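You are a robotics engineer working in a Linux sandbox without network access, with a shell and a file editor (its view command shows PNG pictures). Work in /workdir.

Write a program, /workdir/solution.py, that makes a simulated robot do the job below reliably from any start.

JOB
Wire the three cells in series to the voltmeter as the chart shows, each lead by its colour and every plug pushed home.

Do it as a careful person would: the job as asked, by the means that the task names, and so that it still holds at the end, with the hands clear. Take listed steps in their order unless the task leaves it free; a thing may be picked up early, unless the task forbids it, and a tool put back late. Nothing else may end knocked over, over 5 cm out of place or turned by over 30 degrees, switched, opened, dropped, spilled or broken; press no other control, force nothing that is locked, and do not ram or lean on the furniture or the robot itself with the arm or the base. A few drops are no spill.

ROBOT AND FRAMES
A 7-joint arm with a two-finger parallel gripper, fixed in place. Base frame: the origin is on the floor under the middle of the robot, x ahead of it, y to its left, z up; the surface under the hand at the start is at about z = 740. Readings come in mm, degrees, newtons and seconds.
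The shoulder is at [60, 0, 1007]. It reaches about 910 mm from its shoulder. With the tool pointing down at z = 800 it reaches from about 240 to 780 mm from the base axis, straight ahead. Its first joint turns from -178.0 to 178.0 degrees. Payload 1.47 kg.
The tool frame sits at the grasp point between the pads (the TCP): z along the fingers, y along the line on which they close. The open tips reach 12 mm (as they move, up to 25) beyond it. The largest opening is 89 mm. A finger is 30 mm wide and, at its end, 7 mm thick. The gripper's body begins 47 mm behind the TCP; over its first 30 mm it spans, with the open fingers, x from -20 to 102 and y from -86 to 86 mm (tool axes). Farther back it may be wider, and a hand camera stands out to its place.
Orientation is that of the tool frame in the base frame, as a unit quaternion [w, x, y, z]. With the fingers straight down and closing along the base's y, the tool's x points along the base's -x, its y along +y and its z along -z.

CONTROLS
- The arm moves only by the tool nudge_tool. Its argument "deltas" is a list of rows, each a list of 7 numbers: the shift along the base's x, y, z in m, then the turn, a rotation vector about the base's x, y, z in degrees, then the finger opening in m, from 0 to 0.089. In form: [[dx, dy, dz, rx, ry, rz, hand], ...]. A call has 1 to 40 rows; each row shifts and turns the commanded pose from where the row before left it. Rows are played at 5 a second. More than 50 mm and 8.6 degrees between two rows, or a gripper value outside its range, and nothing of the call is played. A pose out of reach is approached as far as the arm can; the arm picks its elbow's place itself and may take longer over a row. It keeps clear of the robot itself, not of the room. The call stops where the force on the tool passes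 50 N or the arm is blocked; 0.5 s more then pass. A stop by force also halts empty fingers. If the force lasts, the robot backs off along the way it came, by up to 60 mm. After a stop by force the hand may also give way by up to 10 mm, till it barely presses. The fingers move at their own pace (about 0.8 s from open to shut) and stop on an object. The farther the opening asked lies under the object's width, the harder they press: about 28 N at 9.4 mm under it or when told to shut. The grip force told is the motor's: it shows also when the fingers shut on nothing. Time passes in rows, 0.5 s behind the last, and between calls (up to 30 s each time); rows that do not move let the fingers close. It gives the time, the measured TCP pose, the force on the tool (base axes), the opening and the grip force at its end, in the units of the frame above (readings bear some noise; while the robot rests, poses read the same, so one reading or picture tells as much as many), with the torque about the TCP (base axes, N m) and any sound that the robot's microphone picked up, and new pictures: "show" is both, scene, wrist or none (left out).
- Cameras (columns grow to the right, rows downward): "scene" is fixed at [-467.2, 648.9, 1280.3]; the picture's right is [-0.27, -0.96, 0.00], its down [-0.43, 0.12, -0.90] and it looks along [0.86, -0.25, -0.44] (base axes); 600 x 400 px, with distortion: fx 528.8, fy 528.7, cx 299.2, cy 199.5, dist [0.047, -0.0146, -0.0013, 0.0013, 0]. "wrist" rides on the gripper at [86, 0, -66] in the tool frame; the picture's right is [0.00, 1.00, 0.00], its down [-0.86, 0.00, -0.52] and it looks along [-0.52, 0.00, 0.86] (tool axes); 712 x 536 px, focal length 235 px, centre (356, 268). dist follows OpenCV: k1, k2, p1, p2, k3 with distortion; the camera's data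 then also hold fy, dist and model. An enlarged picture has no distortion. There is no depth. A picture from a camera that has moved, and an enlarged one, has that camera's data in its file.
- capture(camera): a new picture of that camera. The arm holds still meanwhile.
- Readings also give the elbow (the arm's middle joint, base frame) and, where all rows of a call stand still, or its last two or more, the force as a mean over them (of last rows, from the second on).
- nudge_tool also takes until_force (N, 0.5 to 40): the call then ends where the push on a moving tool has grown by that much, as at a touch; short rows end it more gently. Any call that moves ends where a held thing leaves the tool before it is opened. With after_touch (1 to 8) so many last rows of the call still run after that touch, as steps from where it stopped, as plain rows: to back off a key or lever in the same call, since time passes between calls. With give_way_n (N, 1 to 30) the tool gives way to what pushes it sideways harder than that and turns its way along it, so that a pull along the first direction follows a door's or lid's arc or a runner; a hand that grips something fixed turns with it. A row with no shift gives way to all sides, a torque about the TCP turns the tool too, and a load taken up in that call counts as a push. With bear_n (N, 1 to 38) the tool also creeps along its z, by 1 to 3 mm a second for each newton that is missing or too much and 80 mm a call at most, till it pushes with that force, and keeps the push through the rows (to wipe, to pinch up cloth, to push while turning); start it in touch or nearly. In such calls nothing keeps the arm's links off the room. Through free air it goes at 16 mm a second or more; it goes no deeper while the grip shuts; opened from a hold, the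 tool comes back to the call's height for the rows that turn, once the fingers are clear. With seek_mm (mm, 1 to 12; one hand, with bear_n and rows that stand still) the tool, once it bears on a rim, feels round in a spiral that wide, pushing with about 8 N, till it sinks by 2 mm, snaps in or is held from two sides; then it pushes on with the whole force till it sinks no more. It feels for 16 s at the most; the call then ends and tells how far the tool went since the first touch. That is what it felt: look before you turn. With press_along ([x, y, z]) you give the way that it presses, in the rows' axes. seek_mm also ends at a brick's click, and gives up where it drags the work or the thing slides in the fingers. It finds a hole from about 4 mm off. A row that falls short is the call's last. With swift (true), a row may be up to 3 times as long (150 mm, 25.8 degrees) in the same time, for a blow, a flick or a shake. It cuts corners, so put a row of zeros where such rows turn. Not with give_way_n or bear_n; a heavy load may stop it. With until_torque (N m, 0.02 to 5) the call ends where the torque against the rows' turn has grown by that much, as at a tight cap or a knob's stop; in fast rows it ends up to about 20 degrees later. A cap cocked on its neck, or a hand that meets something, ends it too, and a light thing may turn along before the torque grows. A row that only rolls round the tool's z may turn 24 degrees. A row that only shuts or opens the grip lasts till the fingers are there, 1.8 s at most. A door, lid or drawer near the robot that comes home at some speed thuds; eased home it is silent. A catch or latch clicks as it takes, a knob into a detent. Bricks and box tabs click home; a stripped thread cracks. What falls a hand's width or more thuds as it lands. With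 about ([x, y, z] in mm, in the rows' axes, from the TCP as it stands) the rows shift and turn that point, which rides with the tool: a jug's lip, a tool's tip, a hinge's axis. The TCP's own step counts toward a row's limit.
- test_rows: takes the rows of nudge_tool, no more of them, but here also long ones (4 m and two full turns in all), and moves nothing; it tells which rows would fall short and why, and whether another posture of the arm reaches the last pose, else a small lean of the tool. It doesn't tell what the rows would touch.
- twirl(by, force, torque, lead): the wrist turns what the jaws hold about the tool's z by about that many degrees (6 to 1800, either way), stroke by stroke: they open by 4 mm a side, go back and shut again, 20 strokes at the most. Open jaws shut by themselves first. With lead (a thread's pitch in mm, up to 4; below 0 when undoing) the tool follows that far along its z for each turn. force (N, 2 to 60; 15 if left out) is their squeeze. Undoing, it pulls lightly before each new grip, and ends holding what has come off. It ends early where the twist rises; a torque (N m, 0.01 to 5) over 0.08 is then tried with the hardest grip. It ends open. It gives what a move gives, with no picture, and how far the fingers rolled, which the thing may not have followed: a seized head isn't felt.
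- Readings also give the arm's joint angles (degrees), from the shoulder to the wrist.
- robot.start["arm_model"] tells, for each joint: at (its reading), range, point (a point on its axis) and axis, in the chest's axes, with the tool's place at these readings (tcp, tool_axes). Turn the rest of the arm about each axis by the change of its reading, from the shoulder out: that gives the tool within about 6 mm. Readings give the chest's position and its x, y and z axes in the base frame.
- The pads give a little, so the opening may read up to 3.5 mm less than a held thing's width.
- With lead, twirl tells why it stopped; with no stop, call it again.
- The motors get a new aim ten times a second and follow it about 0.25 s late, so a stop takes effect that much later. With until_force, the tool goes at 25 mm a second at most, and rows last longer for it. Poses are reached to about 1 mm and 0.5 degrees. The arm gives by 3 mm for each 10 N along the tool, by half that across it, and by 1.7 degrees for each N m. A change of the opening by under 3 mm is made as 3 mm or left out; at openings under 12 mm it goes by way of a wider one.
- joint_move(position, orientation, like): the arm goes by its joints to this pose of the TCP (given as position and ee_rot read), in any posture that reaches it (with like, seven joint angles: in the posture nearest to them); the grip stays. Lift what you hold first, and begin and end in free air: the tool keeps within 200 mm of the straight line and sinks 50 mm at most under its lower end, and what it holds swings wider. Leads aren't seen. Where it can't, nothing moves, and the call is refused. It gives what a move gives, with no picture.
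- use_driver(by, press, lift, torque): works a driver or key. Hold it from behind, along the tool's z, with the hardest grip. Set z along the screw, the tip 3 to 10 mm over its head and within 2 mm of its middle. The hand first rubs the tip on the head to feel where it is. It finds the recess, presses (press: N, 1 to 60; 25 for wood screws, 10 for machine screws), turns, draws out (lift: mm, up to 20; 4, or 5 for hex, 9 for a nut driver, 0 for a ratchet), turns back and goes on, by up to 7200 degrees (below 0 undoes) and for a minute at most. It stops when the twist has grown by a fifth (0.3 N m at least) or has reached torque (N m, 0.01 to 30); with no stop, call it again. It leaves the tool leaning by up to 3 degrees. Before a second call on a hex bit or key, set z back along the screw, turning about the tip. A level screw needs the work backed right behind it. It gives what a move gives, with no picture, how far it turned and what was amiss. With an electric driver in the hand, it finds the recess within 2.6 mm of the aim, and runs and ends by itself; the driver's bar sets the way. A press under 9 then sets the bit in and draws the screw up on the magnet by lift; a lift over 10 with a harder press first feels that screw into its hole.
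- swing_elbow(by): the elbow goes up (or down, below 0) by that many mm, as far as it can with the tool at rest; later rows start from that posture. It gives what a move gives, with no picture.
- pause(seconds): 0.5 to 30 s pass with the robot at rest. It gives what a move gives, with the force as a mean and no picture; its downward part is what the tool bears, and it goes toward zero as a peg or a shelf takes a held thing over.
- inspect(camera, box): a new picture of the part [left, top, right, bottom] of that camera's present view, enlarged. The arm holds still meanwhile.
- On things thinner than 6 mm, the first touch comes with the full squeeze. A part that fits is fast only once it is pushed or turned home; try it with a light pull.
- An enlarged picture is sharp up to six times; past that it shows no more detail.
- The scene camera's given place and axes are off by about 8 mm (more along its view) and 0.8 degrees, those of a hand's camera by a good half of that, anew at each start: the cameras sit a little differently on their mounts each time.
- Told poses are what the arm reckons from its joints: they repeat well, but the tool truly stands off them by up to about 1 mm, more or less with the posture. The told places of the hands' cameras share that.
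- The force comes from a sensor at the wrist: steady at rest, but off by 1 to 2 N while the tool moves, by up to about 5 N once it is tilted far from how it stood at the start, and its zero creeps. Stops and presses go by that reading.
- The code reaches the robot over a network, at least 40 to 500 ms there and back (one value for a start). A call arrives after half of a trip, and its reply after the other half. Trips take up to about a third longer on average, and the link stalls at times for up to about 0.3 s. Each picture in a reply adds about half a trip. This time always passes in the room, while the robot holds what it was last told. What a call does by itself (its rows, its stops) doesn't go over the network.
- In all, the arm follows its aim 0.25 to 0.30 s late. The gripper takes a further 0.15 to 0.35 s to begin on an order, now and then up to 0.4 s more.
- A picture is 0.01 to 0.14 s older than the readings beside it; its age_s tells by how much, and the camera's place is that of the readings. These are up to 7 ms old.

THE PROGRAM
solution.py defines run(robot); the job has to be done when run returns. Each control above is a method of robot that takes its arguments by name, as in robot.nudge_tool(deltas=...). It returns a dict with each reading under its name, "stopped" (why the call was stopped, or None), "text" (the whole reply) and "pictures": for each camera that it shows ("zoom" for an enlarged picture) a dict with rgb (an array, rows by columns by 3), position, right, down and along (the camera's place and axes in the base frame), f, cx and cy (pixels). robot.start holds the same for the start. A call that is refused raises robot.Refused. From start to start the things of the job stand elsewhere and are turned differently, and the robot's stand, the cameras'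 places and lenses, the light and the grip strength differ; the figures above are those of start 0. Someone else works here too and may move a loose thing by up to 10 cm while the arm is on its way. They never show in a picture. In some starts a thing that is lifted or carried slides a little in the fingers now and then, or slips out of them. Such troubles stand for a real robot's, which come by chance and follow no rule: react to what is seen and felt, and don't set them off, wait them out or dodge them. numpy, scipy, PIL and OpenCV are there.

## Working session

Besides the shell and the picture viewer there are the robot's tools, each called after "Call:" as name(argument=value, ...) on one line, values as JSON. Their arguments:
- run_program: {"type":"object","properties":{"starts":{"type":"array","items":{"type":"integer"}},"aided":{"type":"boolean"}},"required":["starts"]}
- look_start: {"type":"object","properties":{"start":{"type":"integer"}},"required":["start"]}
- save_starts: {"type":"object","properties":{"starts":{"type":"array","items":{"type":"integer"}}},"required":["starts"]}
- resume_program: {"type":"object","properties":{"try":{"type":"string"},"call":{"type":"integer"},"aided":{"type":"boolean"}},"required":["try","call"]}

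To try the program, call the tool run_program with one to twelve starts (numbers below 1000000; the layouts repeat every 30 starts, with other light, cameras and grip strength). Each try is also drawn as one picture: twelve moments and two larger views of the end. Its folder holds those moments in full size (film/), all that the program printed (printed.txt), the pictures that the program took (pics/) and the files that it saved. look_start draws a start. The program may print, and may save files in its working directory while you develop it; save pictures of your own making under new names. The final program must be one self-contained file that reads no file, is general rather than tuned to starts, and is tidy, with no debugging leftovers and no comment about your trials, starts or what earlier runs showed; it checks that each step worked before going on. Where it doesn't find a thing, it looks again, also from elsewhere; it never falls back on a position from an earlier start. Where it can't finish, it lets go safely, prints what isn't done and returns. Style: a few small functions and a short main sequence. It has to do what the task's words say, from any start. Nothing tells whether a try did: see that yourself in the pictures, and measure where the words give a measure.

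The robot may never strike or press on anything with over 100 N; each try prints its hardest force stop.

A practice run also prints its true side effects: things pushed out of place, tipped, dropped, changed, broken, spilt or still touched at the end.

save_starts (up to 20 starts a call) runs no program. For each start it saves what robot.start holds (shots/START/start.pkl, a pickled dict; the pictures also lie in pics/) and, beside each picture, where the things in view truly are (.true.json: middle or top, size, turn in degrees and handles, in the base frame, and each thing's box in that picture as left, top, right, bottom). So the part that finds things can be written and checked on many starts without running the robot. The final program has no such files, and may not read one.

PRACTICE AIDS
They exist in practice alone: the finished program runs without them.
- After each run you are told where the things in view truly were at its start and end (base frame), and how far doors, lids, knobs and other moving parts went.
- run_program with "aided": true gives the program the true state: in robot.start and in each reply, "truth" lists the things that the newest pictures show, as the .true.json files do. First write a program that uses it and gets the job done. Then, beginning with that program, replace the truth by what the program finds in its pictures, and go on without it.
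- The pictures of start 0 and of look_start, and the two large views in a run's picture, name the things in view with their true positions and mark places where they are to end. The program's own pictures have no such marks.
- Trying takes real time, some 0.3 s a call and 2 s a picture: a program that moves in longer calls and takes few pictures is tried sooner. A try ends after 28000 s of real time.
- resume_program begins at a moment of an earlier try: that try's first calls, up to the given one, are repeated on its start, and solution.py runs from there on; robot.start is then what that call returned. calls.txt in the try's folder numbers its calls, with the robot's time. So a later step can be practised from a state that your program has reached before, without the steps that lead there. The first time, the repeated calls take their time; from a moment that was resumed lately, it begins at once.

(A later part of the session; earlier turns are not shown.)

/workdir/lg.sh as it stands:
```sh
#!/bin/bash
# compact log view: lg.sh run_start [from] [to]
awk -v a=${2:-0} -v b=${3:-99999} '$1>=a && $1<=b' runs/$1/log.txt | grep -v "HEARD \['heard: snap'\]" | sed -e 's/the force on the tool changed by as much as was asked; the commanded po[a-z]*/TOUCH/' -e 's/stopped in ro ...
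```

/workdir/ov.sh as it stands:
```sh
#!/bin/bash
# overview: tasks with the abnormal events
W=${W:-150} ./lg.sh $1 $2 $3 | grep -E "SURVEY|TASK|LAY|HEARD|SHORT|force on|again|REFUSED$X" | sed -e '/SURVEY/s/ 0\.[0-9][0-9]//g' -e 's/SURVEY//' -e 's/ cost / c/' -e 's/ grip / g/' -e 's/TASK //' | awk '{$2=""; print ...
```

View /workdir/v/a.png

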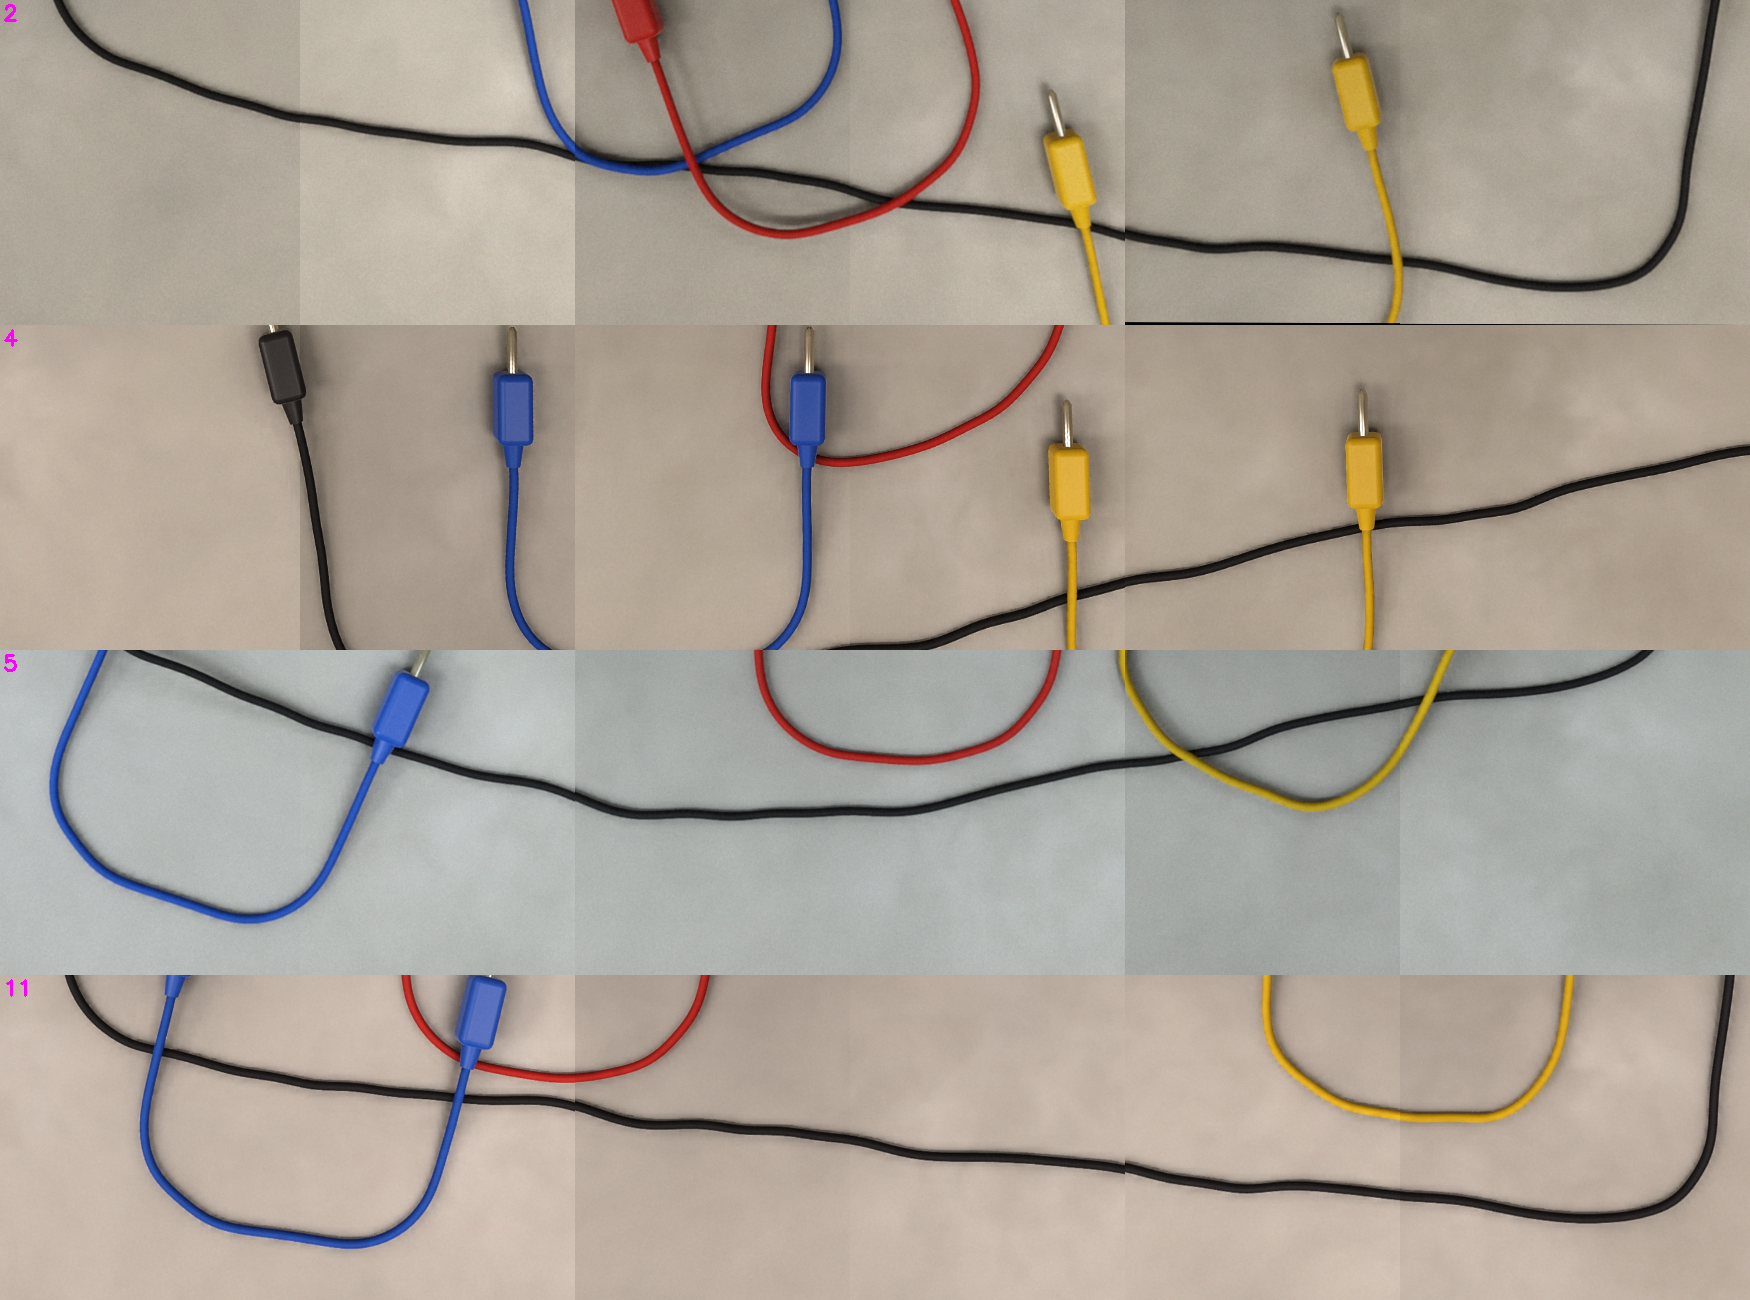

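View /workdir/v/b.png

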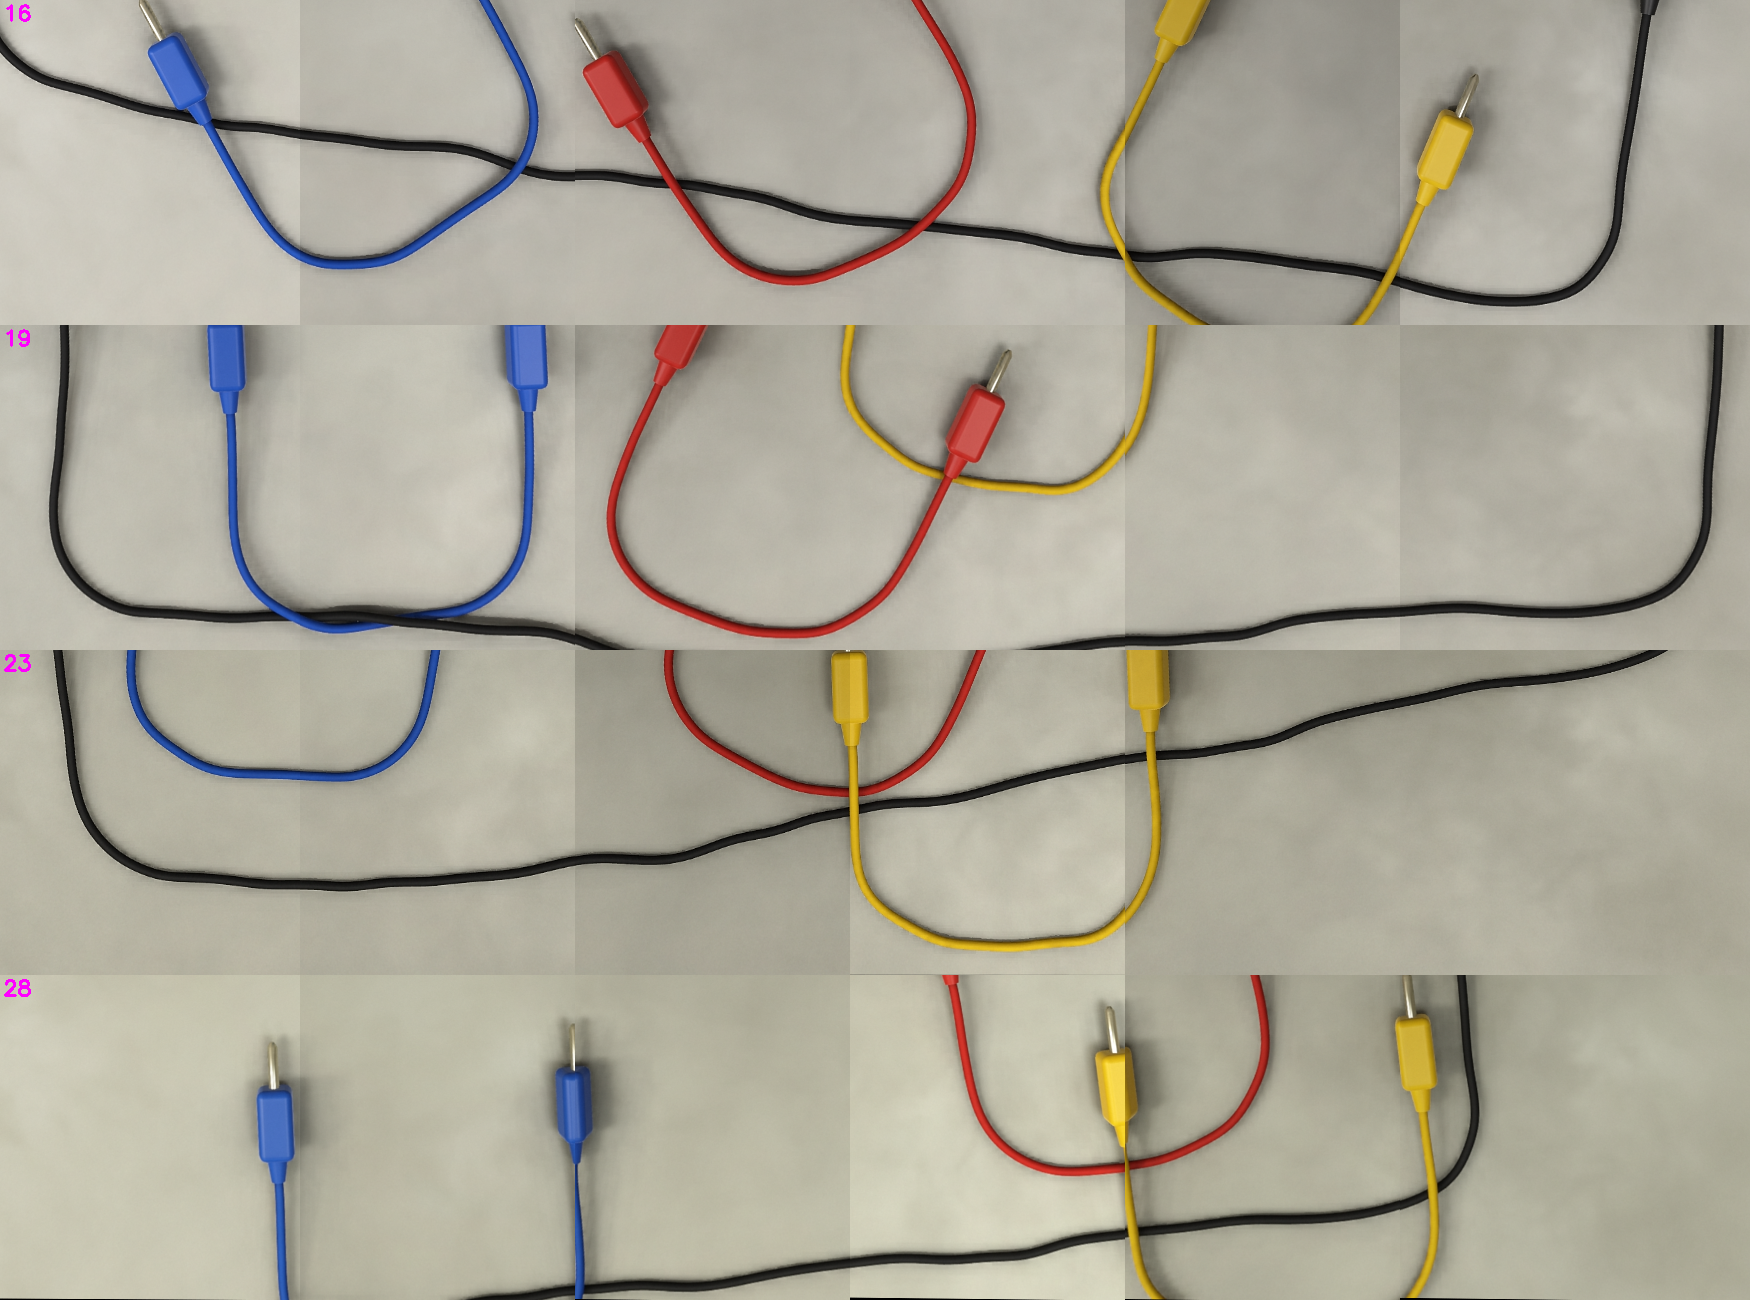

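```bash
cd /workdir && for s in 3 6 14; do echo == $s; W=135 ./ov.sh 015_start$s; done; grep -h "passe\|50 N" runs/015_start{5,27}/log.txt | cut -c1-250; grep -n -v "nudge_tool$\|capture\|inspect\|joint_move$" runs/015_start{5,27}/calls.txt | head
```

```text
== 3
18  2 12 bla(-86,-10,10) bla(566,92,8) blu(124,-163,8) blu(243,-145,8) red(227,-70,-25) red(336,-12
18  yellow [503. -92.] side 1 -> Zn2 clear c-5.70 g0.20
25  LAY [700. -107. 30.5] 0.00
34  2 13 bla(-86,-10,10) bla(565,93,10) blu(124,-163,8) blu(243,-145,8) red(227,-70,-24) red(335,-1
34  red [335. -121.] side 1 -> V+ seat c1.54 g0.48
55  2 11 bla(-87,-10,11) bla(566,93,8) blu(127,-162,44) blu(361,-156,-36) red(292,-104,30) yel(497
55  blue [127. -162.] side 1 -> Cu2 clear c-5.56 g0.08
62  LAY [40. -107. 30.5] 46.49
71  2 10 bla(-87,-10,11) bla(565,97,8) blu(29,-95,49) blu(306,-121,-75) red(242,-82,36) yel(498,-1
71  blue [29. -95.] side 1 -> Cu2 clear c-5.80 g0.13
78  LAY [-20. -107. 30.5] 52.41
87  2 13 bla(-86,-10,10) bla(565,98,6) blu(-34,-96,61) blu(254,-96,-75) red(203,-86,54) yel(497,-1
87  red [203. -86.] side 1 -> Cu3 seat c3.58 g3.37
108  2 8 bla(-86,-10,11) bla(565,97,6) blu(104,-122,133) blu(356,-104,-112) yel(497,-156,63) yel(70
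108  blue [104. -122.] cord side -1 -> Cu2 clear c5.17 g0.16
114  LAY [60. -240. 29.] -44.43
133  7 23 bla(-87,-11,10) bla(566,93,8) blu(34,-268,138) blu(282,-131,-71) yel(498,-156,61) yel(701
133  blue [282. -131.] side -1 -> Zn3 seat c1.02 g0.02
154  2 6 bla(-87,-10,10) bla(566,93,8) blu(122,-242,154) yel(497,-156,63) yel(701,-89,-3)
154  blue [122. -242.] side 1 -> Cu2 seat c1.39 g0.68
182  2 5 bla(-86,-10,10) bla(565,97,6) yel(497,-156,63) yel(701,-89,-3)
182  yellow [497. -156.] side 1 -> Cu1 turn c2.54 g0.45
190  LAY [-9.1 -203. 30.5] 40.08
199  2 8 bla(-86,-10,11) bla(565,98,7) yel(-19,-188,42) yel(236,-219,-64)
199  yellow [236. -219.] side -1 -> Zn2 seat c1.02 g0.01
220  2 3 bla(-86,-10,10) bla(565,97,7) yel(-18,-183,82)
220  yellow [-18. -183.] side 1 -> Cu1 turn c2.79 g0.57
227  LAY [48.2 -104.9 30.5] 28.82
236  2 3 bla(-86,-10,10) bla(565,98,6) yel(39,-88,29)
236  yellow [39. -88.] side -1 -> Cu1 seat c3.35 g0.06
257  2 2 bla(-86,-10,10) bla(565,97,9)
257  black [-86. -10.] cord side -1 -> Zn1 clear c5.20 g0.19
263  LAY [-20. -140. 29.] 6.72
272  2 2 bla(-27,-88,4) bla(566,94,7)
272  black [-27. -88.] side -1 -> Zn1 seat c0.10 g0.03
293  2 1 bla(566,93,10)
293  black [566. 93.] cord side -1 -> COM clear c5.98 g0.98
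299  LAY [500. -240. 29.] -62.29
308  2 1 bla(536,-85,3)
308  black [536. -85.] side 1 -> COM seat c0.11 g0.02
== 6
18  2 12 bla(-92,-71,11) bla(559,25,9) blu(-6,-117,-3) blu(114,-117,-3) red(130,-36,-32) red(233,-9
18  yellow [516. -54.] side 1 -> Zn2 clear c-5.90 g0.04
25  LAY [700. -107. 30.5] 0.00
34  2 11 bla(-92,-71,10) bla(560,25,9) blu(-6,-116,-3) blu(115,-117,-4) red(130,-35,-32) red(232,-9
34  red [232. -98.] side -1 -> V+ turn c2.12 g0.01
41  LAY [487.6 -201.7 30.5] -46.72
50  2 11 bla(-92,-71,9) bla(560,24,9) blu(39,-119,62) blu(315,-126,-57) red(258,-106,46) red(500,-
50  blue [39. -119.] side 1 -> Cu2 clear c-5.59 g0.22
57  LAY [-0. -107. 30.5] 45.67
68  3 15 bla(-92,-71,8) bla(560,25,10) blu(-10,-95,51) blu(263,-135,-79) red(225,-105,22) red(471,
68  red [471. -184.] side -1 -> V+ turn c2.35 g0.19
75  LAY [528.2 -102.3 30.5] -43.79
84  2 12 bla(-92,-71,10) bla(560,25,8) blu(48,-103,58) blu(316,-111,-53) red(268,-123,77) red(542,
84  blue [48. -103.] side 1 -> Cu2 clear c-3.31 g0.03
91  LAY [40. -157. 30.5] 43.17
104  4 21 bla(-92,-71,9) bla(559,25,10) blu(31,-147,56) blu(293,-117,-57) red(257,-122,61) red(537,
104  red [537. -92.] side 1 -> V+ seat c1.79 g0.36
125  2 11 bla(-92,-71,10) bla(560,24,10) blu(38,-147,69) blu(316,-133,-59) red(281,-133,45) yel(497
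125  blue [38. -147.] side 1 -> Cu2 clear c-5.04 g0.71
132  LAY [40. -107. 30.5] 41.38
141  2 12 bla(-92,-71,9) bla(560,25,10) blu(30,-95,46) blu(295,-131,-70) red(250,-127,58) yel(497,-
141  red [250. -127.] side 1 -> Cu3 seat c1.98 g1.76
176  LAY [337.1 -106.8 30.5] -9.69
185  2 9 bla(-93,-71,10) bla(560,24,11) blu(100,-92,51) blu(352,-143,-146) red(339,-82,-7) yel(497,
185  red [339. -82.] side 1 -> Cu3 seat c1.26 g1.22
213  2 8 bla(-92,-71,9) bla(560,24,10) blu(118,-99,81) blu(354,-71,-120) yel(497,-122,54) yel(702,-
213  blue [118. -99.] side 1 -> Cu2 seat c0.86 g0.35
234  2 8 bla(-92,-71,11) bla(559,25,10) blu(346,-97,-71) yel(497,-122,54) yel(701,-88,-7)
234  blue [346. -97.] cord side -1 -> Zn3 clear c5.22 g0.21
240  LAY [220. -140. 29.] -46.95
251  3 9 bla(-92,-71,10) bla(559,25,10) blu(285,-120,-64) yel(497,-122,54) yel(701,-89,-7)
251  blue [285. -120.] side -1 -> Zn3 seat c3.99 g0.09
260  LAY [255. -106.3 30.5] -16.99
269  2 8 bla(-92,-71,11) bla(560,25,10) blu(263,-88,-11) yel(497,-122,54) yel(701,-89,-8)
269  blue [263. -88.] side 1 -> Zn3 seat c0.44 g0.01
290  2 5 bla(-92,-71,11) bla(558,29,13) yel(497,-122,54) yel(701,-89,-7)
290  yellow [497. -122.] side 1 -> Cu1 seat c2.53 g0.98
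312  2 5 bla(-92,-71,10) bla(559,25,11) yel(227,-212,-108)
312  yellow [227. -212.] side -1 -> Zn2 seat c0.69 g0.31
340  2 2 bla(-92,-71,10) bla(559,24,10)
340  black [-92. -71.] side -1 -> Zn1 seat c0.13 g0.09
361  2 1 bla(560,24,10)
361  black [560. 24.] cord side 1 -> COM clear c5.38 g0.37
367  LAY [520. -140. 29.] 10.18
376  2 1 bla(517,-54,10)
376  black [517. -54.] side 1 -> COM seat c2.58 g0.00
385  2 1 bla(516,-54,10)
385  black [516. -54.] side 1 -> COM seat c5.08 g0.00
394  2 1 bla(517,-54,10)
394  black [517. -54.] cord side 1 -> COM clear c5.27 g0.27
400  LAY [500. -190. 29.] 15.66
== 14
18  2 14 bla(-78,64,-2) bla(581,31,-4) blu(-22,-105,-4) blu(98,-115,-5) red(173,-42,1) red(293,-40,
18  yellow [356. -57.] side 1 -> Zn2 clear c-4.96 g0.99
25  LAY [700. -107. 30.5] 0.00
34  2 11 bla(-78,64,-2) bla(581,31,-3) blu(-22,-105,-4) blu(98,-115,-6) red(283,-92,57) red(430,-46
34  yellow [700. -87.] side 1 -> Zn2 clear c-5.99 g0.00
41  LAY [680. -157. 30.5] 0.00
50  2 10 bla(-77,64,-3) bla(581,31,-3) blu(-22,-105,-4) blu(98,-115,-6) red(283,-93,56) red(429,-4
50  yellow [681. -139.] side 1 -> Zn2 clear c-5.97 g0.01
57  LAY [660. -207. 30.5] 0.00
66  2 11 bla(-77,64,-2) bla(581,31,-5) blu(-22,-105,-5) blu(98,-115,-6) red(282,-93,57) red(429,-4
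66  red [282. -93.] side 1 -> Cu3 seat c0.18 g0.00
87  2 8 bla(-77,64,-2) bla(581,31,-5) blu(-21,-105,-4) blu(99,-115,-6) red(437,-45,21) yel(436,-11
87  red [437. -45.] cord side 1 -> V+ clear c7.25 g2.24
97  2 9 bla(-77,68,-2) bla(581,32,-4) blu(-22,-105,-4) blu(98,-115,-6) red(437,-44,21) yel(435,-11
97  red [437. -44.] side 1 -> V+ seat c7.98 g7.92
118  2 7 bla(-78,64,-1) bla(581,31,-4) blu(-22,-105,-4) blu(98,-115,-6) yel(411,-77,28) yel(633,-17
118  blue [98. -115.] side -1 -> Zn3 seat c0.81 g0.00
139  2 7 bla(-78,64,6) bla(581,31,-3) blu(94,-147,75) yel(411,-78,30) yel(633,-179,-43)
139  blue [94. -147.] side 1 -> Cu2 seat c0.98 g0.17
160  2 5 bla(-78,64,5) bla(580,31,-3) yel(411,-78,29) yel(632,-179,-43)
160  yellow [632. -179.] side -1 -> Zn2 seat c4.42 g0.09
182  2 4 bla(-78,64,5) bla(581,31,-8) yel(268,-109,-43)
182  yellow [268. -109.] cord side -1 -> Cu1 clear c5.45 g0.44
188  LAY [80. -140. 29.] -66.57
197  2 4 bla(-78,64,5) bla(581,31,-7) yel(158,-111,-65)
197  yellow [158. -111.] side -1 -> Cu1 seat c1.45 g1.32
218  2 2 bla(-77,64,5) bla(581,31,-9)
218  black [-77. 64.] cord side -1 -> Zn1 clear c5.76 g0.69
224  LAY [-20. -190. 29.] 14.33
233  2 2 bla(-39,-58,9) bla(581,31,-7)
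233  black [-39. -58.] side -1 -> Zn1 seat c0.03 g0.00
254  2 1 bla(581,31,-7)
254  black [581. 31.] cord side -1 -> COM clear c5.86 g0.85
260  LAY [480. -240. 29.] -70.50
269  2 1 bla(535,-104,9)
269  black [535. -104.] side 1 -> COM seat c0.07 g0.00
 77   173s   move  stopped in row 13: the force on the tool passed its limit at 50 N (the readings are from a left [12.1 12.1  1. ] F [-0.2, -1.0, 0.2] J [ -34   42   64  120  -56   38 -161] o 14.00 
```

```bash
cd /workdir && ls && wc -l src/* && cat build.sh && cat src/a_core.py src/c_arm.py
```

```text
__pycache__
base.py
boards.pkl
build.sh
cal.pkl
col.py
ed.py
lay.py
lg.sh
lib.py
mont.py
old
ov.sh
pics
probe.py
runs
sheet.py
shots
side.py
solution.py
src
src_old
start0
t_all.py
t_b3.py
t_b4.py
t_blk.py
t_blk2.py
t_board.py
t_box.py
t_cal.py
t_cal2.py
t_held.py
t_held0.py
t_held2.py
t_held3.py
t_hov.py
t_ik.py
t_lay.py
t_plan.py
t_plug.py
t_plug0.py
t_str.py
t_sur.py
t_top.py
t_z.py
tri.py
v
zs.py
   95 src/a_core.py
   36 src/b_board.py
  125 src/c_arm.py
  102 src/d_cal.py
   74 src/e_plug.py
  110 src/f_survey.py
  192 src/g_plan.py
  234 src/h_work.py
   98 src/z_dev.py
 1066 total
#!/bin/bash
cd /workdir
if [ "$1" = final ]; then cat src/[a-y]_*.py | grep -v '#DEV' > solution.py; else cat src/[a-z]_*.py $2 > solution.py; fi
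python3 -m py_compile solution.py && wc -l solution.py
"""Wires three cells in series to a voltmeter with four banana leads. Lengths in mm, angles in degrees."""
from collections import namedtuple
from itertools import product

import cv2
import numpy as np
from scipy.ndimage import gaussian_filter1d
from scipy.optimize import least_squares, minimize
from scipy.spatial.transform import Rotation

UP = np.array([0.0, 0.0, 1.0])
BENCH = 740.0
SOCKET_Z = BENCH + 46
# Distance of each socket along the board from the first, as the chart orders them.
SOCKETS = {"Zn1": 0, "Cu1": 54, "Zn2": 140, "Cu2": 194, "Zn3": 280, "Cu3": 334, "V+": 435, "COM": 489}
# The chart's leads in the order of work: the short ones from right to left, then the long one round them all.
CHART = {"red": ("Cu3", "V+"), "blue": ("Cu2", "Zn3"), "yellow": ("Cu1", "Zn2"), "black": ("Zn1", "COM")}
SHORT = ("red", "blue", "yellow")
TILT = 15.0  # the fingers lean forward so that the hand's body stays off the meter
HIGH = 270.0  # height of the tool at which the arm may swing over everything
OPEN = 26.0

Pose = namedtuple("Pose", "place yaw tilt")


def heading(yaw):
    return np.array([np.cos(np.radians(yaw)), np.sin(np.radians(yaw)), 0.0])


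def wrap(angle):
    return (angle + 180) % 360 - 180


def tool_axes(yaw, tilt):
    """Fingers down and leaning forward by tilt, the camera behind them."""
    return Rotation.from_euler("ZY", [yaw, 180 - tilt], degrees=True).as_matrix()


class Board:
    """The row of sockets: u runs along it to the right, v into its face, h up from the bench."""

    def __init__(self, x, y, yaw):
        self.origin, self.yaw = np.array([x, y, BENCH]), yaw
        self.axes = np.array([heading(yaw - 90), heading(yaw), UP])

    def world(self, points):
        return self.origin + np.asarray(points, float) @ self.axes

    def local(self, points):
        return (np.asarray(points, float) - self.origin) @ self.axes.T

    def socket(self, name):
        return self.world([SOCKETS[name], 0, SOCKET_Z - BENCH])

    def pose(self, u, v, h, turn=0.0, tilt=TILT):
        return Pose(self.world([u, v, h]), self.yaw + turn, tilt)


class View:
    """A wrist picture with its camera; mount is the camera's turn and shift on its bracket."""

    def __init__(self, picture, mount=np.zeros(6)):
        self.picture = picture
        told = np.array([picture["right"], picture["down"], picture["along"]], float)
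        self.axes = Rotation.from_rotvec(mount[:3], degrees=True).as_matrix() @ told
        self.eye = np.array(picture["position"], float) + mount[3:] @ told
        self.f, self.centre = picture["f"], np.array([picture["cx"], picture["cy"]]) - 0.5

    def pixels(self, points):
        q = (np.asarray(points, float) - self.eye) @ self.axes.T
        return self.centre + self.f * q[..., :2] / np.maximum(q[..., 2:], 1e-3)

    def shows(self, points):
        at = self.pixels(points)
        return bool(np.all((at >= 0) & (at < self.picture["rgb"].shape[1::-1])))

    def rays(self, pixels):
        q = (np.asarray(pixels, float) - self.centre) / self.f
        return q @ self.axes[:2] + self.axes[2]

    def on_level(self, pixels, z):
        rays = self.rays(pixels)
        return self.eye + rays * (z - self.eye[2]) / rays[..., 2:]

    def sample(self, image, points, outside=0):
        """The image's values at a grid of places."""
        at = np.clip(self.pixels(points), -1e4, 1e4).astype(np.float32)
        return cv2.remap(image, at, None, cv2.INTER_LINEAR, borderValue=(outside,) * 3)

    def balanced(self):
        """The picture with the bench as white (1, 1, 1)."""
        rgb = self.picture["rgb"].astype(np.float32)
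        value = rgb.max(2)
        pale = (value > np.percentile(value, 75)) & (value - rgb.min(2) < 0.35 * value)
        return rgb / np.median(rgb[pale], 0).astype(np.float32)


def shifted(pose, offset):
    return pose._replace(place=pose.place + offset)


class Arm:
    """Keeps the commanded pose. Its yaw isn't wrapped, as the wrist can't turn for ever."""

    def __init__(self, robot):
        self.robot, self.reply, self.mount = robot, robot.start, np.zeros(6)
        self.model = {key: np.array(value, float) for key, value in robot.start["arm_model"].items()}
        self.chest, self.hand = np.array(robot.start["chest position"]), robot.start["opening"]
        self.start = self.measured()
        self.take_measured(0.0)

    def measured(self):
        w, x, y, z = self.reply["ee_rot"]
        return np.array(self.reply["position"], float), Rotation.from_quat([x, y, z, w]).as_matrix()

    def take_measured(self, near_yaw):
        place, self.axes = self.measured()
        yaw = np.degrees(np.arctan2(-self.axes[0, 1], self.axes[1, 1]))
        self.pose = Pose(place, near_yaw + wrap(yaw - near_yaw), np.degrees(np.arcsin(-self.axes[2, 0])))

    def bearing(self, place):
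        x, y, _ = place - self.chest - self.model["point"][0]
        return np.degrees(np.arctan2(y, x))

    def tool_at(self, joints):
        turns = Rotation.from_rotvec(self.model["axis"] * (joints - self.model["at"])[:, None], degrees=True)
        place, axes = self.model["tcp"], self.model["tool_axes"].T
        for point, turn in zip(self.model["point"][::-1], turns.as_matrix()[::-1]):
            place, axes = point + turn @ (place - point), turn @ axes
        return self.chest + place, axes

    def posture(self, pose, side):
        """Joint angles for a pose with the wrist wound to one side (-1 or 1), and their strain (under 1 is easy)."""
        roll = 180 * side - pose.yaw + self.bearing(pose.place)
        if abs(roll) > 235:
            return None, np.inf
        wanted = tool_axes(pose.yaw, pose.tilt)

        def misfit(joints):
            place, axes = self.tool_at(joints)
            return [*(place - pose.place), *(200 * (axes - wanted).ravel()), joints[2] / 60, joints[4] / 60,
                    max(joints[3] - 145, 0) / 12, max(abs(joints[6]) - 160, 0) / 8]

        guess = [self.bearing(pose.place), 20, 0, 100, 0, 80, np.clip(roll, -160, 160)]
        fit = least_squares(misfit, guess, method="lm", max_nfev=400, ftol=1e-3)
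        return fit.x, np.linalg.norm(fit.fun)

    def eased(self, pose, side):
        """The pose turned as far as the wrist needs to stay off its stop."""
        return pose._replace(yaw=side * max(side * pose.yaw, side * self.bearing(pose.place) + 25))

    def swing(self, pose, side):
        """Goes by the joints to a pose high over the bench."""
        x, y, z, w = Rotation.from_matrix(tool_axes(pose.yaw, pose.tilt)).as_quat()
        try:
            self.reply = self.robot.joint_move(position=pose.place.tolist(), orientation=[w, x, y, z],
                                               like=self.posture(pose, side)[0].tolist())
        except self.robot.Refused:
            return False
        self.take_measured(pose.yaw)
        return np.linalg.norm(self.pose.place - pose.place) < 5

    def rows(self, poses, step):
        rows, last, axes = [], self.pose, self.axes
        for pose in poses:
            shift, yaw, tilt = (to - since for to, since in zip(pose, last))
            count = int(max(np.linalg.norm(shift) / step, np.hypot(yaw, tilt) / 7)) + 1
            for part in np.arange(1, count + 1) / count:
                to_axes = tool_axes(last.yaw + part * yaw, last.tilt + part * tilt)
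                turn = Rotation.from_matrix(to_axes @ axes.T).as_rotvec(degrees=True)
                rows.append([*(shift / count / 1000), *turn, self.hand / 1000])
                axes = to_axes
            last = pose
        return rows

    def go(self, *poses, step=35, **options):
        """Moves through the poses and tells whether it got there."""
        rows = self.rows(poses, step)
        for first in range(0, len(rows), 40):
            self.reply = self.robot.nudge_tool(deltas=rows[first:first + 40], **options)
            if self.reply["stopped"]:
                break
        (place, axes), wanted = self.measured(), tool_axes(*poses[-1][1:])
        short = np.linalg.norm(place - poses[-1].place) > 4 + 0.4 * self.force() or np.abs(axes - wanted).max() > 0.06
        dev_move(self, poses, short, options)  #DEV
        if self.reply["stopped"] or short:
            self.take_measured((self.pose.yaw + poses[-1].yaw) / 2)
            return False
        self.pose, self.axes = poses[-1], wanted
        return True

    def shift(self, offset, **options):
        return self.go(shifted(self.pose, offset), **options)

    def to_height(self, height, **options):
        return self.shift((BENCH + height - self.pose.place[2]) * UP, **options)

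    def force(self):
        return np.linalg.norm(self.reply["wrist_force"])

    def grip(self, opening):
        """Drives the fingers to an opening and tells the one that they reach."""
        self.hand = opening
        self.reply = self.robot.nudge_tool(deltas=[[0, 0, 0, 0, 0, 0, opening / 1000]] * 3)
        return self.reply["opening"]

    def look(self):
        return View(self.robot.capture(camera="wrist")["pictures"]["wrist"], self.mount)

    def zoom(self, place, radius):
        """An enlarged picture of what lies within the radius of a place."""
        tcp, axes = self.measured()
        start = self.robot.start["pictures"]["wrist"]
        seen_at_start = self.start[0] + self.start[1] @ axes.T @ (place - tcp)
        view = View(start, self.mount)
        size = np.array(start["rgb"].shape[1::-1])
        half = size * np.clip(radius * view.f / ((seen_at_start - view.eye) @ view.axes[2]) / size[1], 1 / 12, 0.5)
        middle = np.clip(view.pixels(seen_at_start), half, size - half)
        box = [int(edge) for edge in (*(middle - half), *(middle + half))]
        return View(self.robot.inspect(camera="wrist", box=box)["pictures"]["zoom"], self.mount)
```

```bash
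cd /workdir && cat src/g_plan.py
```

```text
# Points on the outside of the hand in the tool frame, from slices given as (least x, most x, half width, z).
HAND = np.array([(x, y, z) for low, high, half, z in [
    (-15, 15, 20, 26), (-15, 15, 24, 8), (-15, 15, 30, -8), (-15, 15, 37, -22), (-18, 18, 54, -40),
    (-20, 110, 54, -64), (-38, 110, 54, -80), (-60, 110, 54, -92), (-60, 110, 54, -135)]
    for x in np.linspace(low, high, 7) for y in np.linspace(-half, half, 9)])
HELD = np.array([17.0, 0, -23.5])  # a held plug's middle from the tool: ahead, left, up
SPAN = 220.0  # from the bend behind one plug of a short lead to the other plug, pulled straight

Grip = namedtuple("Grip", "plug pose cord cost")
Task = namedtuple("Task", "cost grip side aim")  # aim: "seat" it, "turn" it for a new grip, or "clear" it away


def clearance(board, seated, pose):
    """Least distance between the hand and the apparatus on the way down to a pose."""
    points = board.local(pose.place + HAND @ tool_axes(pose.yaw, pose.tilt).T)
    points = (points + np.arange(0, 70, 12)[:, None, None] * UP).reshape(-1, 1, 3)
    boxes = solids(seated)
    return np.maximum(boxes[..., 0] - points, points - boxes[..., 1]).max(2).min()


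def clutter(sight, colour, pose):
    """How much of other leads lies where the fingertips come down; a cord right across counts about 1."""
    ahead, left = np.meshgrid(np.arange(-14, 28, 2), np.arange(-24, 25, 2))
    points = pose.place + ahead[..., None] * heading(pose.yaw) + left[..., None] * heading(pose.yaw + 90)
    points[..., 2] = BENCH + 3
    return sight.others(colour, points).sum() / 40


def holding(board, middle, yaw):
    """The tool's pose that holds a plug with this middle and yaw."""
    return Pose(middle - HELD[0] * heading(yaw) - HELD[2] * UP, board.yaw + wrap(yaw - board.yaw), TILT)


def shelter(board, place, sockets):
    """How much the cords from these sockets hang over a place: 1 within the loop of a short lead."""
    u, v, _ = board.local(place)
    spans = [(SOCKETS[name], SOCKETS[name], 0.4) for name in sockets]
    spans += [(SOCKETS[a], SOCKETS[b], 1) for a, b in map(CHART.get, SHORT) if {a, b} <= sockets]
    across = max((most * np.clip(2 + min(u - left, right - u) / 20, 0, 1) for left, right, most in spans), default=0)
    return across * np.clip((v + 170) / 35, 0, 1)


def body_grip(board, seated, plug):
    pose = holding(board, plug.middle, plug.yaw)
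    room = clearance(board, seated, pose)
    covered = plug.sight.others(plug.colour, plug.world(list(product(range(-20, 9, 2), (-3, 0, 3), [8])))).mean()
    cost = clutter(plug.sight, plug.colour, pose) + 25 * covered + 4 * max(0.7 - plug.fit, 0) + max(16 - room, 0)
    return Grip(plug, pose, 0, cost + 8 * shelter(board, plug.middle, seated) ** 2 if room > 3 else np.inf)


def cord_grips(board, seated, plug):
    """Grips along the cord behind a plug, by which the plug can be drawn out."""
    point, yaw, grips = plug.world([TAIL, 0, -5]), plug.yaw, []
    turns = np.arange(-36, 37, 3)
    for length in range(8, 170, 8):
        rays = np.array([point - np.arange(4, 22, 2)[:, None] * heading(yaw + turn) for turn in turns])
        seen = plug.sight.shade(plug.colour, rays).mean(1) - abs(turns) / 250
        if seen.max() < 0.1 and length > 60:
            break
        yaw += turns[np.argmax(seen)]
        point = point - 8 * heading(yaw)
        turn = (yaw - board.yaw + 90) % 180 - 90
        pose = Pose(point - 2 * heading(board.yaw + turn) + 25.5 * UP, board.yaw + turn, 4.0)
        if length >= 24 and clearance(board, seated, pose) > 12 and board.local(point)[1] > BENCH_EDGE + 25:
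            cost = 2 * clutter(plug.sight, plug.colour, pose) + 8 * shelter(board, point, seated) ** 2 + length / 150
            grips.append(Grip(plug, pose, length - TAIL, cost))
    return sorted(grips, key=lambda grip: grip.cost)[:4]


def strain_cost(arm, pose, side):
    strain = arm.posture(pose, side)[1]
    return strain ** 2 if strain < 1.5 else np.inf


def other_ends(plug, loose):
    """The other plug of a short lead, if it is loose: it follows where this one is drawn."""
    return [other for other in loose if other.colour == plug.colour and plug.colour in SHORT and other is not plug]


def crosses(board, plug, u, loose):
    """Whether bringing the plug to u takes it past the loose other end of its lead."""
    return any((SOCKETS[other.socket] - SOCKETS[plug.socket]) * (board.local(other.middle)[0] - u) < 0
               for other in other_ends(plug, loose))


def towed(place, to, length):
    """Where a thing ends up that is drawn by a cord of that length."""
    away = (place - to) * [1, 1, 0]
    return place - away * max(1 - length / np.linalg.norm(away), 0)


def trailing(other, pose):
    """Where the other end of a short lead ends up when its plug is held at the pose."""
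    return towed(other.middle, pose.place - 43 * heading(pose.yaw), SPAN)


def waiting(colour, seated):
    """The pairs of sockets that are still to be wired before this lead."""
    return [set(CHART[other]) for other in list(CHART)[:list(CHART).index(colour)] if set(CHART[other]) - seated]


def in_the_way(board, colour, place, seated):
    """How much a plug of that colour at the place would hinder the leads that come before it, from 0 to 1."""
    return shelter(board, place + 100 * board.axes[1], set().union(*waiting(colour, seated)))


def passed(board, plug, since, to, loose):
    """How many loose plugs of other short leads lie between two values of u."""
    return sum((since - board.local(other.middle)[0]) * (to - board.local(other.middle)[0]) < 0
               for other in loose if other.colour != plug.colour and other.colour in SHORT)


def home(board, socket):
    return holding(board, board.socket(socket) - SHOULDER_AT * board.axes[1], board.yaw)


def tasks_for(arm, board, plug, loose, seated, tried):
    """The ways to get on with a plug. Leads go in turn, but one that lies where an earlier one will hang goes first."""
    def taking(grip, side):
        again = sum(np.linalg.norm(old.pose.place - grip.pose.place) < 20 for old in tried)
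        return grip.cost + 2.5 * again + strain_cost(arm, grip.pose, side)

    ends, u = other_ends(plug, loose), board.local(plug.middle)[0]
    blocks = any(in_the_way(board, plug.colour, end.middle, seated) > 0.3 for end in (plug, *ends))
    blocks &= sum(old.plug.colour == plug.colour for old in tried) < 3
    turn = -6 if blocks else 12 * len(waiting(plug.colour, seated))
    grip = body_grip(board, seated, plug)
    take = {side: taking(grip, side) for side in (-1, 1)}
    bring = {side: strain_cost(arm, home(board, plug.socket), side) for side in (-1, 1)}
    trouble = 4 * crosses(board, plug, SOCKETS[plug.socket], loose)
    trouble += sum(8 * shelter(board, end.middle, {plug.socket}) for end in ends)
    if blocks and ends:
        trouble = 2 * passed(board, plug, u, 1e3 * (u - board.local(ends[0].middle)[0]), loose)
    by_cord = cord_grips(board, seated, plug) if min(take.values()) > 2 else []
    for side in (-1, 1):
        if blocks and ends:
            yield Task(turn + trouble + take[side], grip, side, "clear")
        else:
            yield Task(turn + trouble + take[side] + min(bring[side], 2), grip, side, "seat" if bring[side] < 2 else "turn")
        yield from (Task(turn + trouble + 5 + taking(other, side), other, side, "clear") for other in by_cord)


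def choose(arm, board, loose, seated, tried):
    """The best next task, or None."""
    tasks = [task for plug in loose for task in tasks_for(arm, board, plug, loose, seated, tried)]
    dev_tasks(board, tasks)  #DEV
    return min((task for task in tasks if np.isfinite(task.cost)), key=lambda task: task.cost, default=None)


def towing(arm, board, task, loose, seated):
    """Poses that tow the far end of the held lead up to its own socket, in front of any finished loop."""
    to = SOCKETS[task.grip.plug.socket]
    for other in other_ends(task.grip.plug, loose):
        since = board.local(other.middle)[0]
        looped = any(shelter(board, board.world([u, -100, 0]), seated) > 0.5 for u in np.linspace(since, to, 12))
        lane = board.local(arm.pose.place)[0], to + 70 * np.sign(to - since)
        way = [arm.eased(board.pose(u, -205 if looped else -135, 88, 0, 5), task.side) for u in lane]
        if task.aim != "clear" and abs(to - since) > 150 and shelter(board, way[1].place, seated) < 0.5:
            other.middle = trailing(other, way[1])
            return way if looped else way[1:]
    return []


def free_spot(arm, board, task, loose, seated, sights):
    """The tool's pose that lays the held plug where it is easy to take again and in no other lead's way."""
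    plug, cord = task.grip.plug, task.grip.cord

    def lay(u, v):
        middle = board.world([u, v, 7])
        if cord:
            pose = task.grip.pose._replace(place=board.world([u, v - 50, 29]))
            middle = towed(plug.middle, pose.place, cord)
            again = holding(board, middle, np.degrees(np.arctan2(*(middle - pose.place)[1::-1])))
        elif task.aim == "clear":
            pose = again = arm.eased(holding(board, middle, board.yaw), task.side)
        else:
            pose = again = holding(board, middle, arm.bearing(middle) + 8 * task.side)
        cost = min(strain_cost(arm, pose, task.side), 20) + max(20 - clearance(board, seated, again), 0)
        cost += max(clutter(sight, plug.colour, again) for sight in sights) + 3 * crosses(board, plug, u, loose)
        for end in (middle, *(trailing(other, pose) for other in other_ends(plug, loose))):
            cost += 6 * shelter(board, end, seated) + 6 * in_the_way(board, plug.colour, end, seated)
        cost += sum(3 * (np.linalg.norm(other.middle - middle) < (30 if other is plug else 50)) for other in loose)
        cost += 2 * passed(board, plug, board.local(arm.pose.place)[0], u, loose)
        cost += np.linalg.norm(pose.place - arm.pose.place) / 400 + abs(u - SOCKETS[plug.socket]) / 600
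        for name in seated & set(CHART[plug.colour]) if plug.colour in SHORT else []:
            cost += max(np.linalg.norm(pose.place - board.socket(name)) + 0.7 * cord - 215, 0)
            cost += 3 * ((u - SOCKETS[name]) * (SOCKETS[plug.socket] - SOCKETS[name]) < 0)
        return cost, pose

    return min((lay(u, v) for u in range(-160, 750, 20) for v in (-90, -140, -190)), key=lambda spot: spot[0])[1]
```

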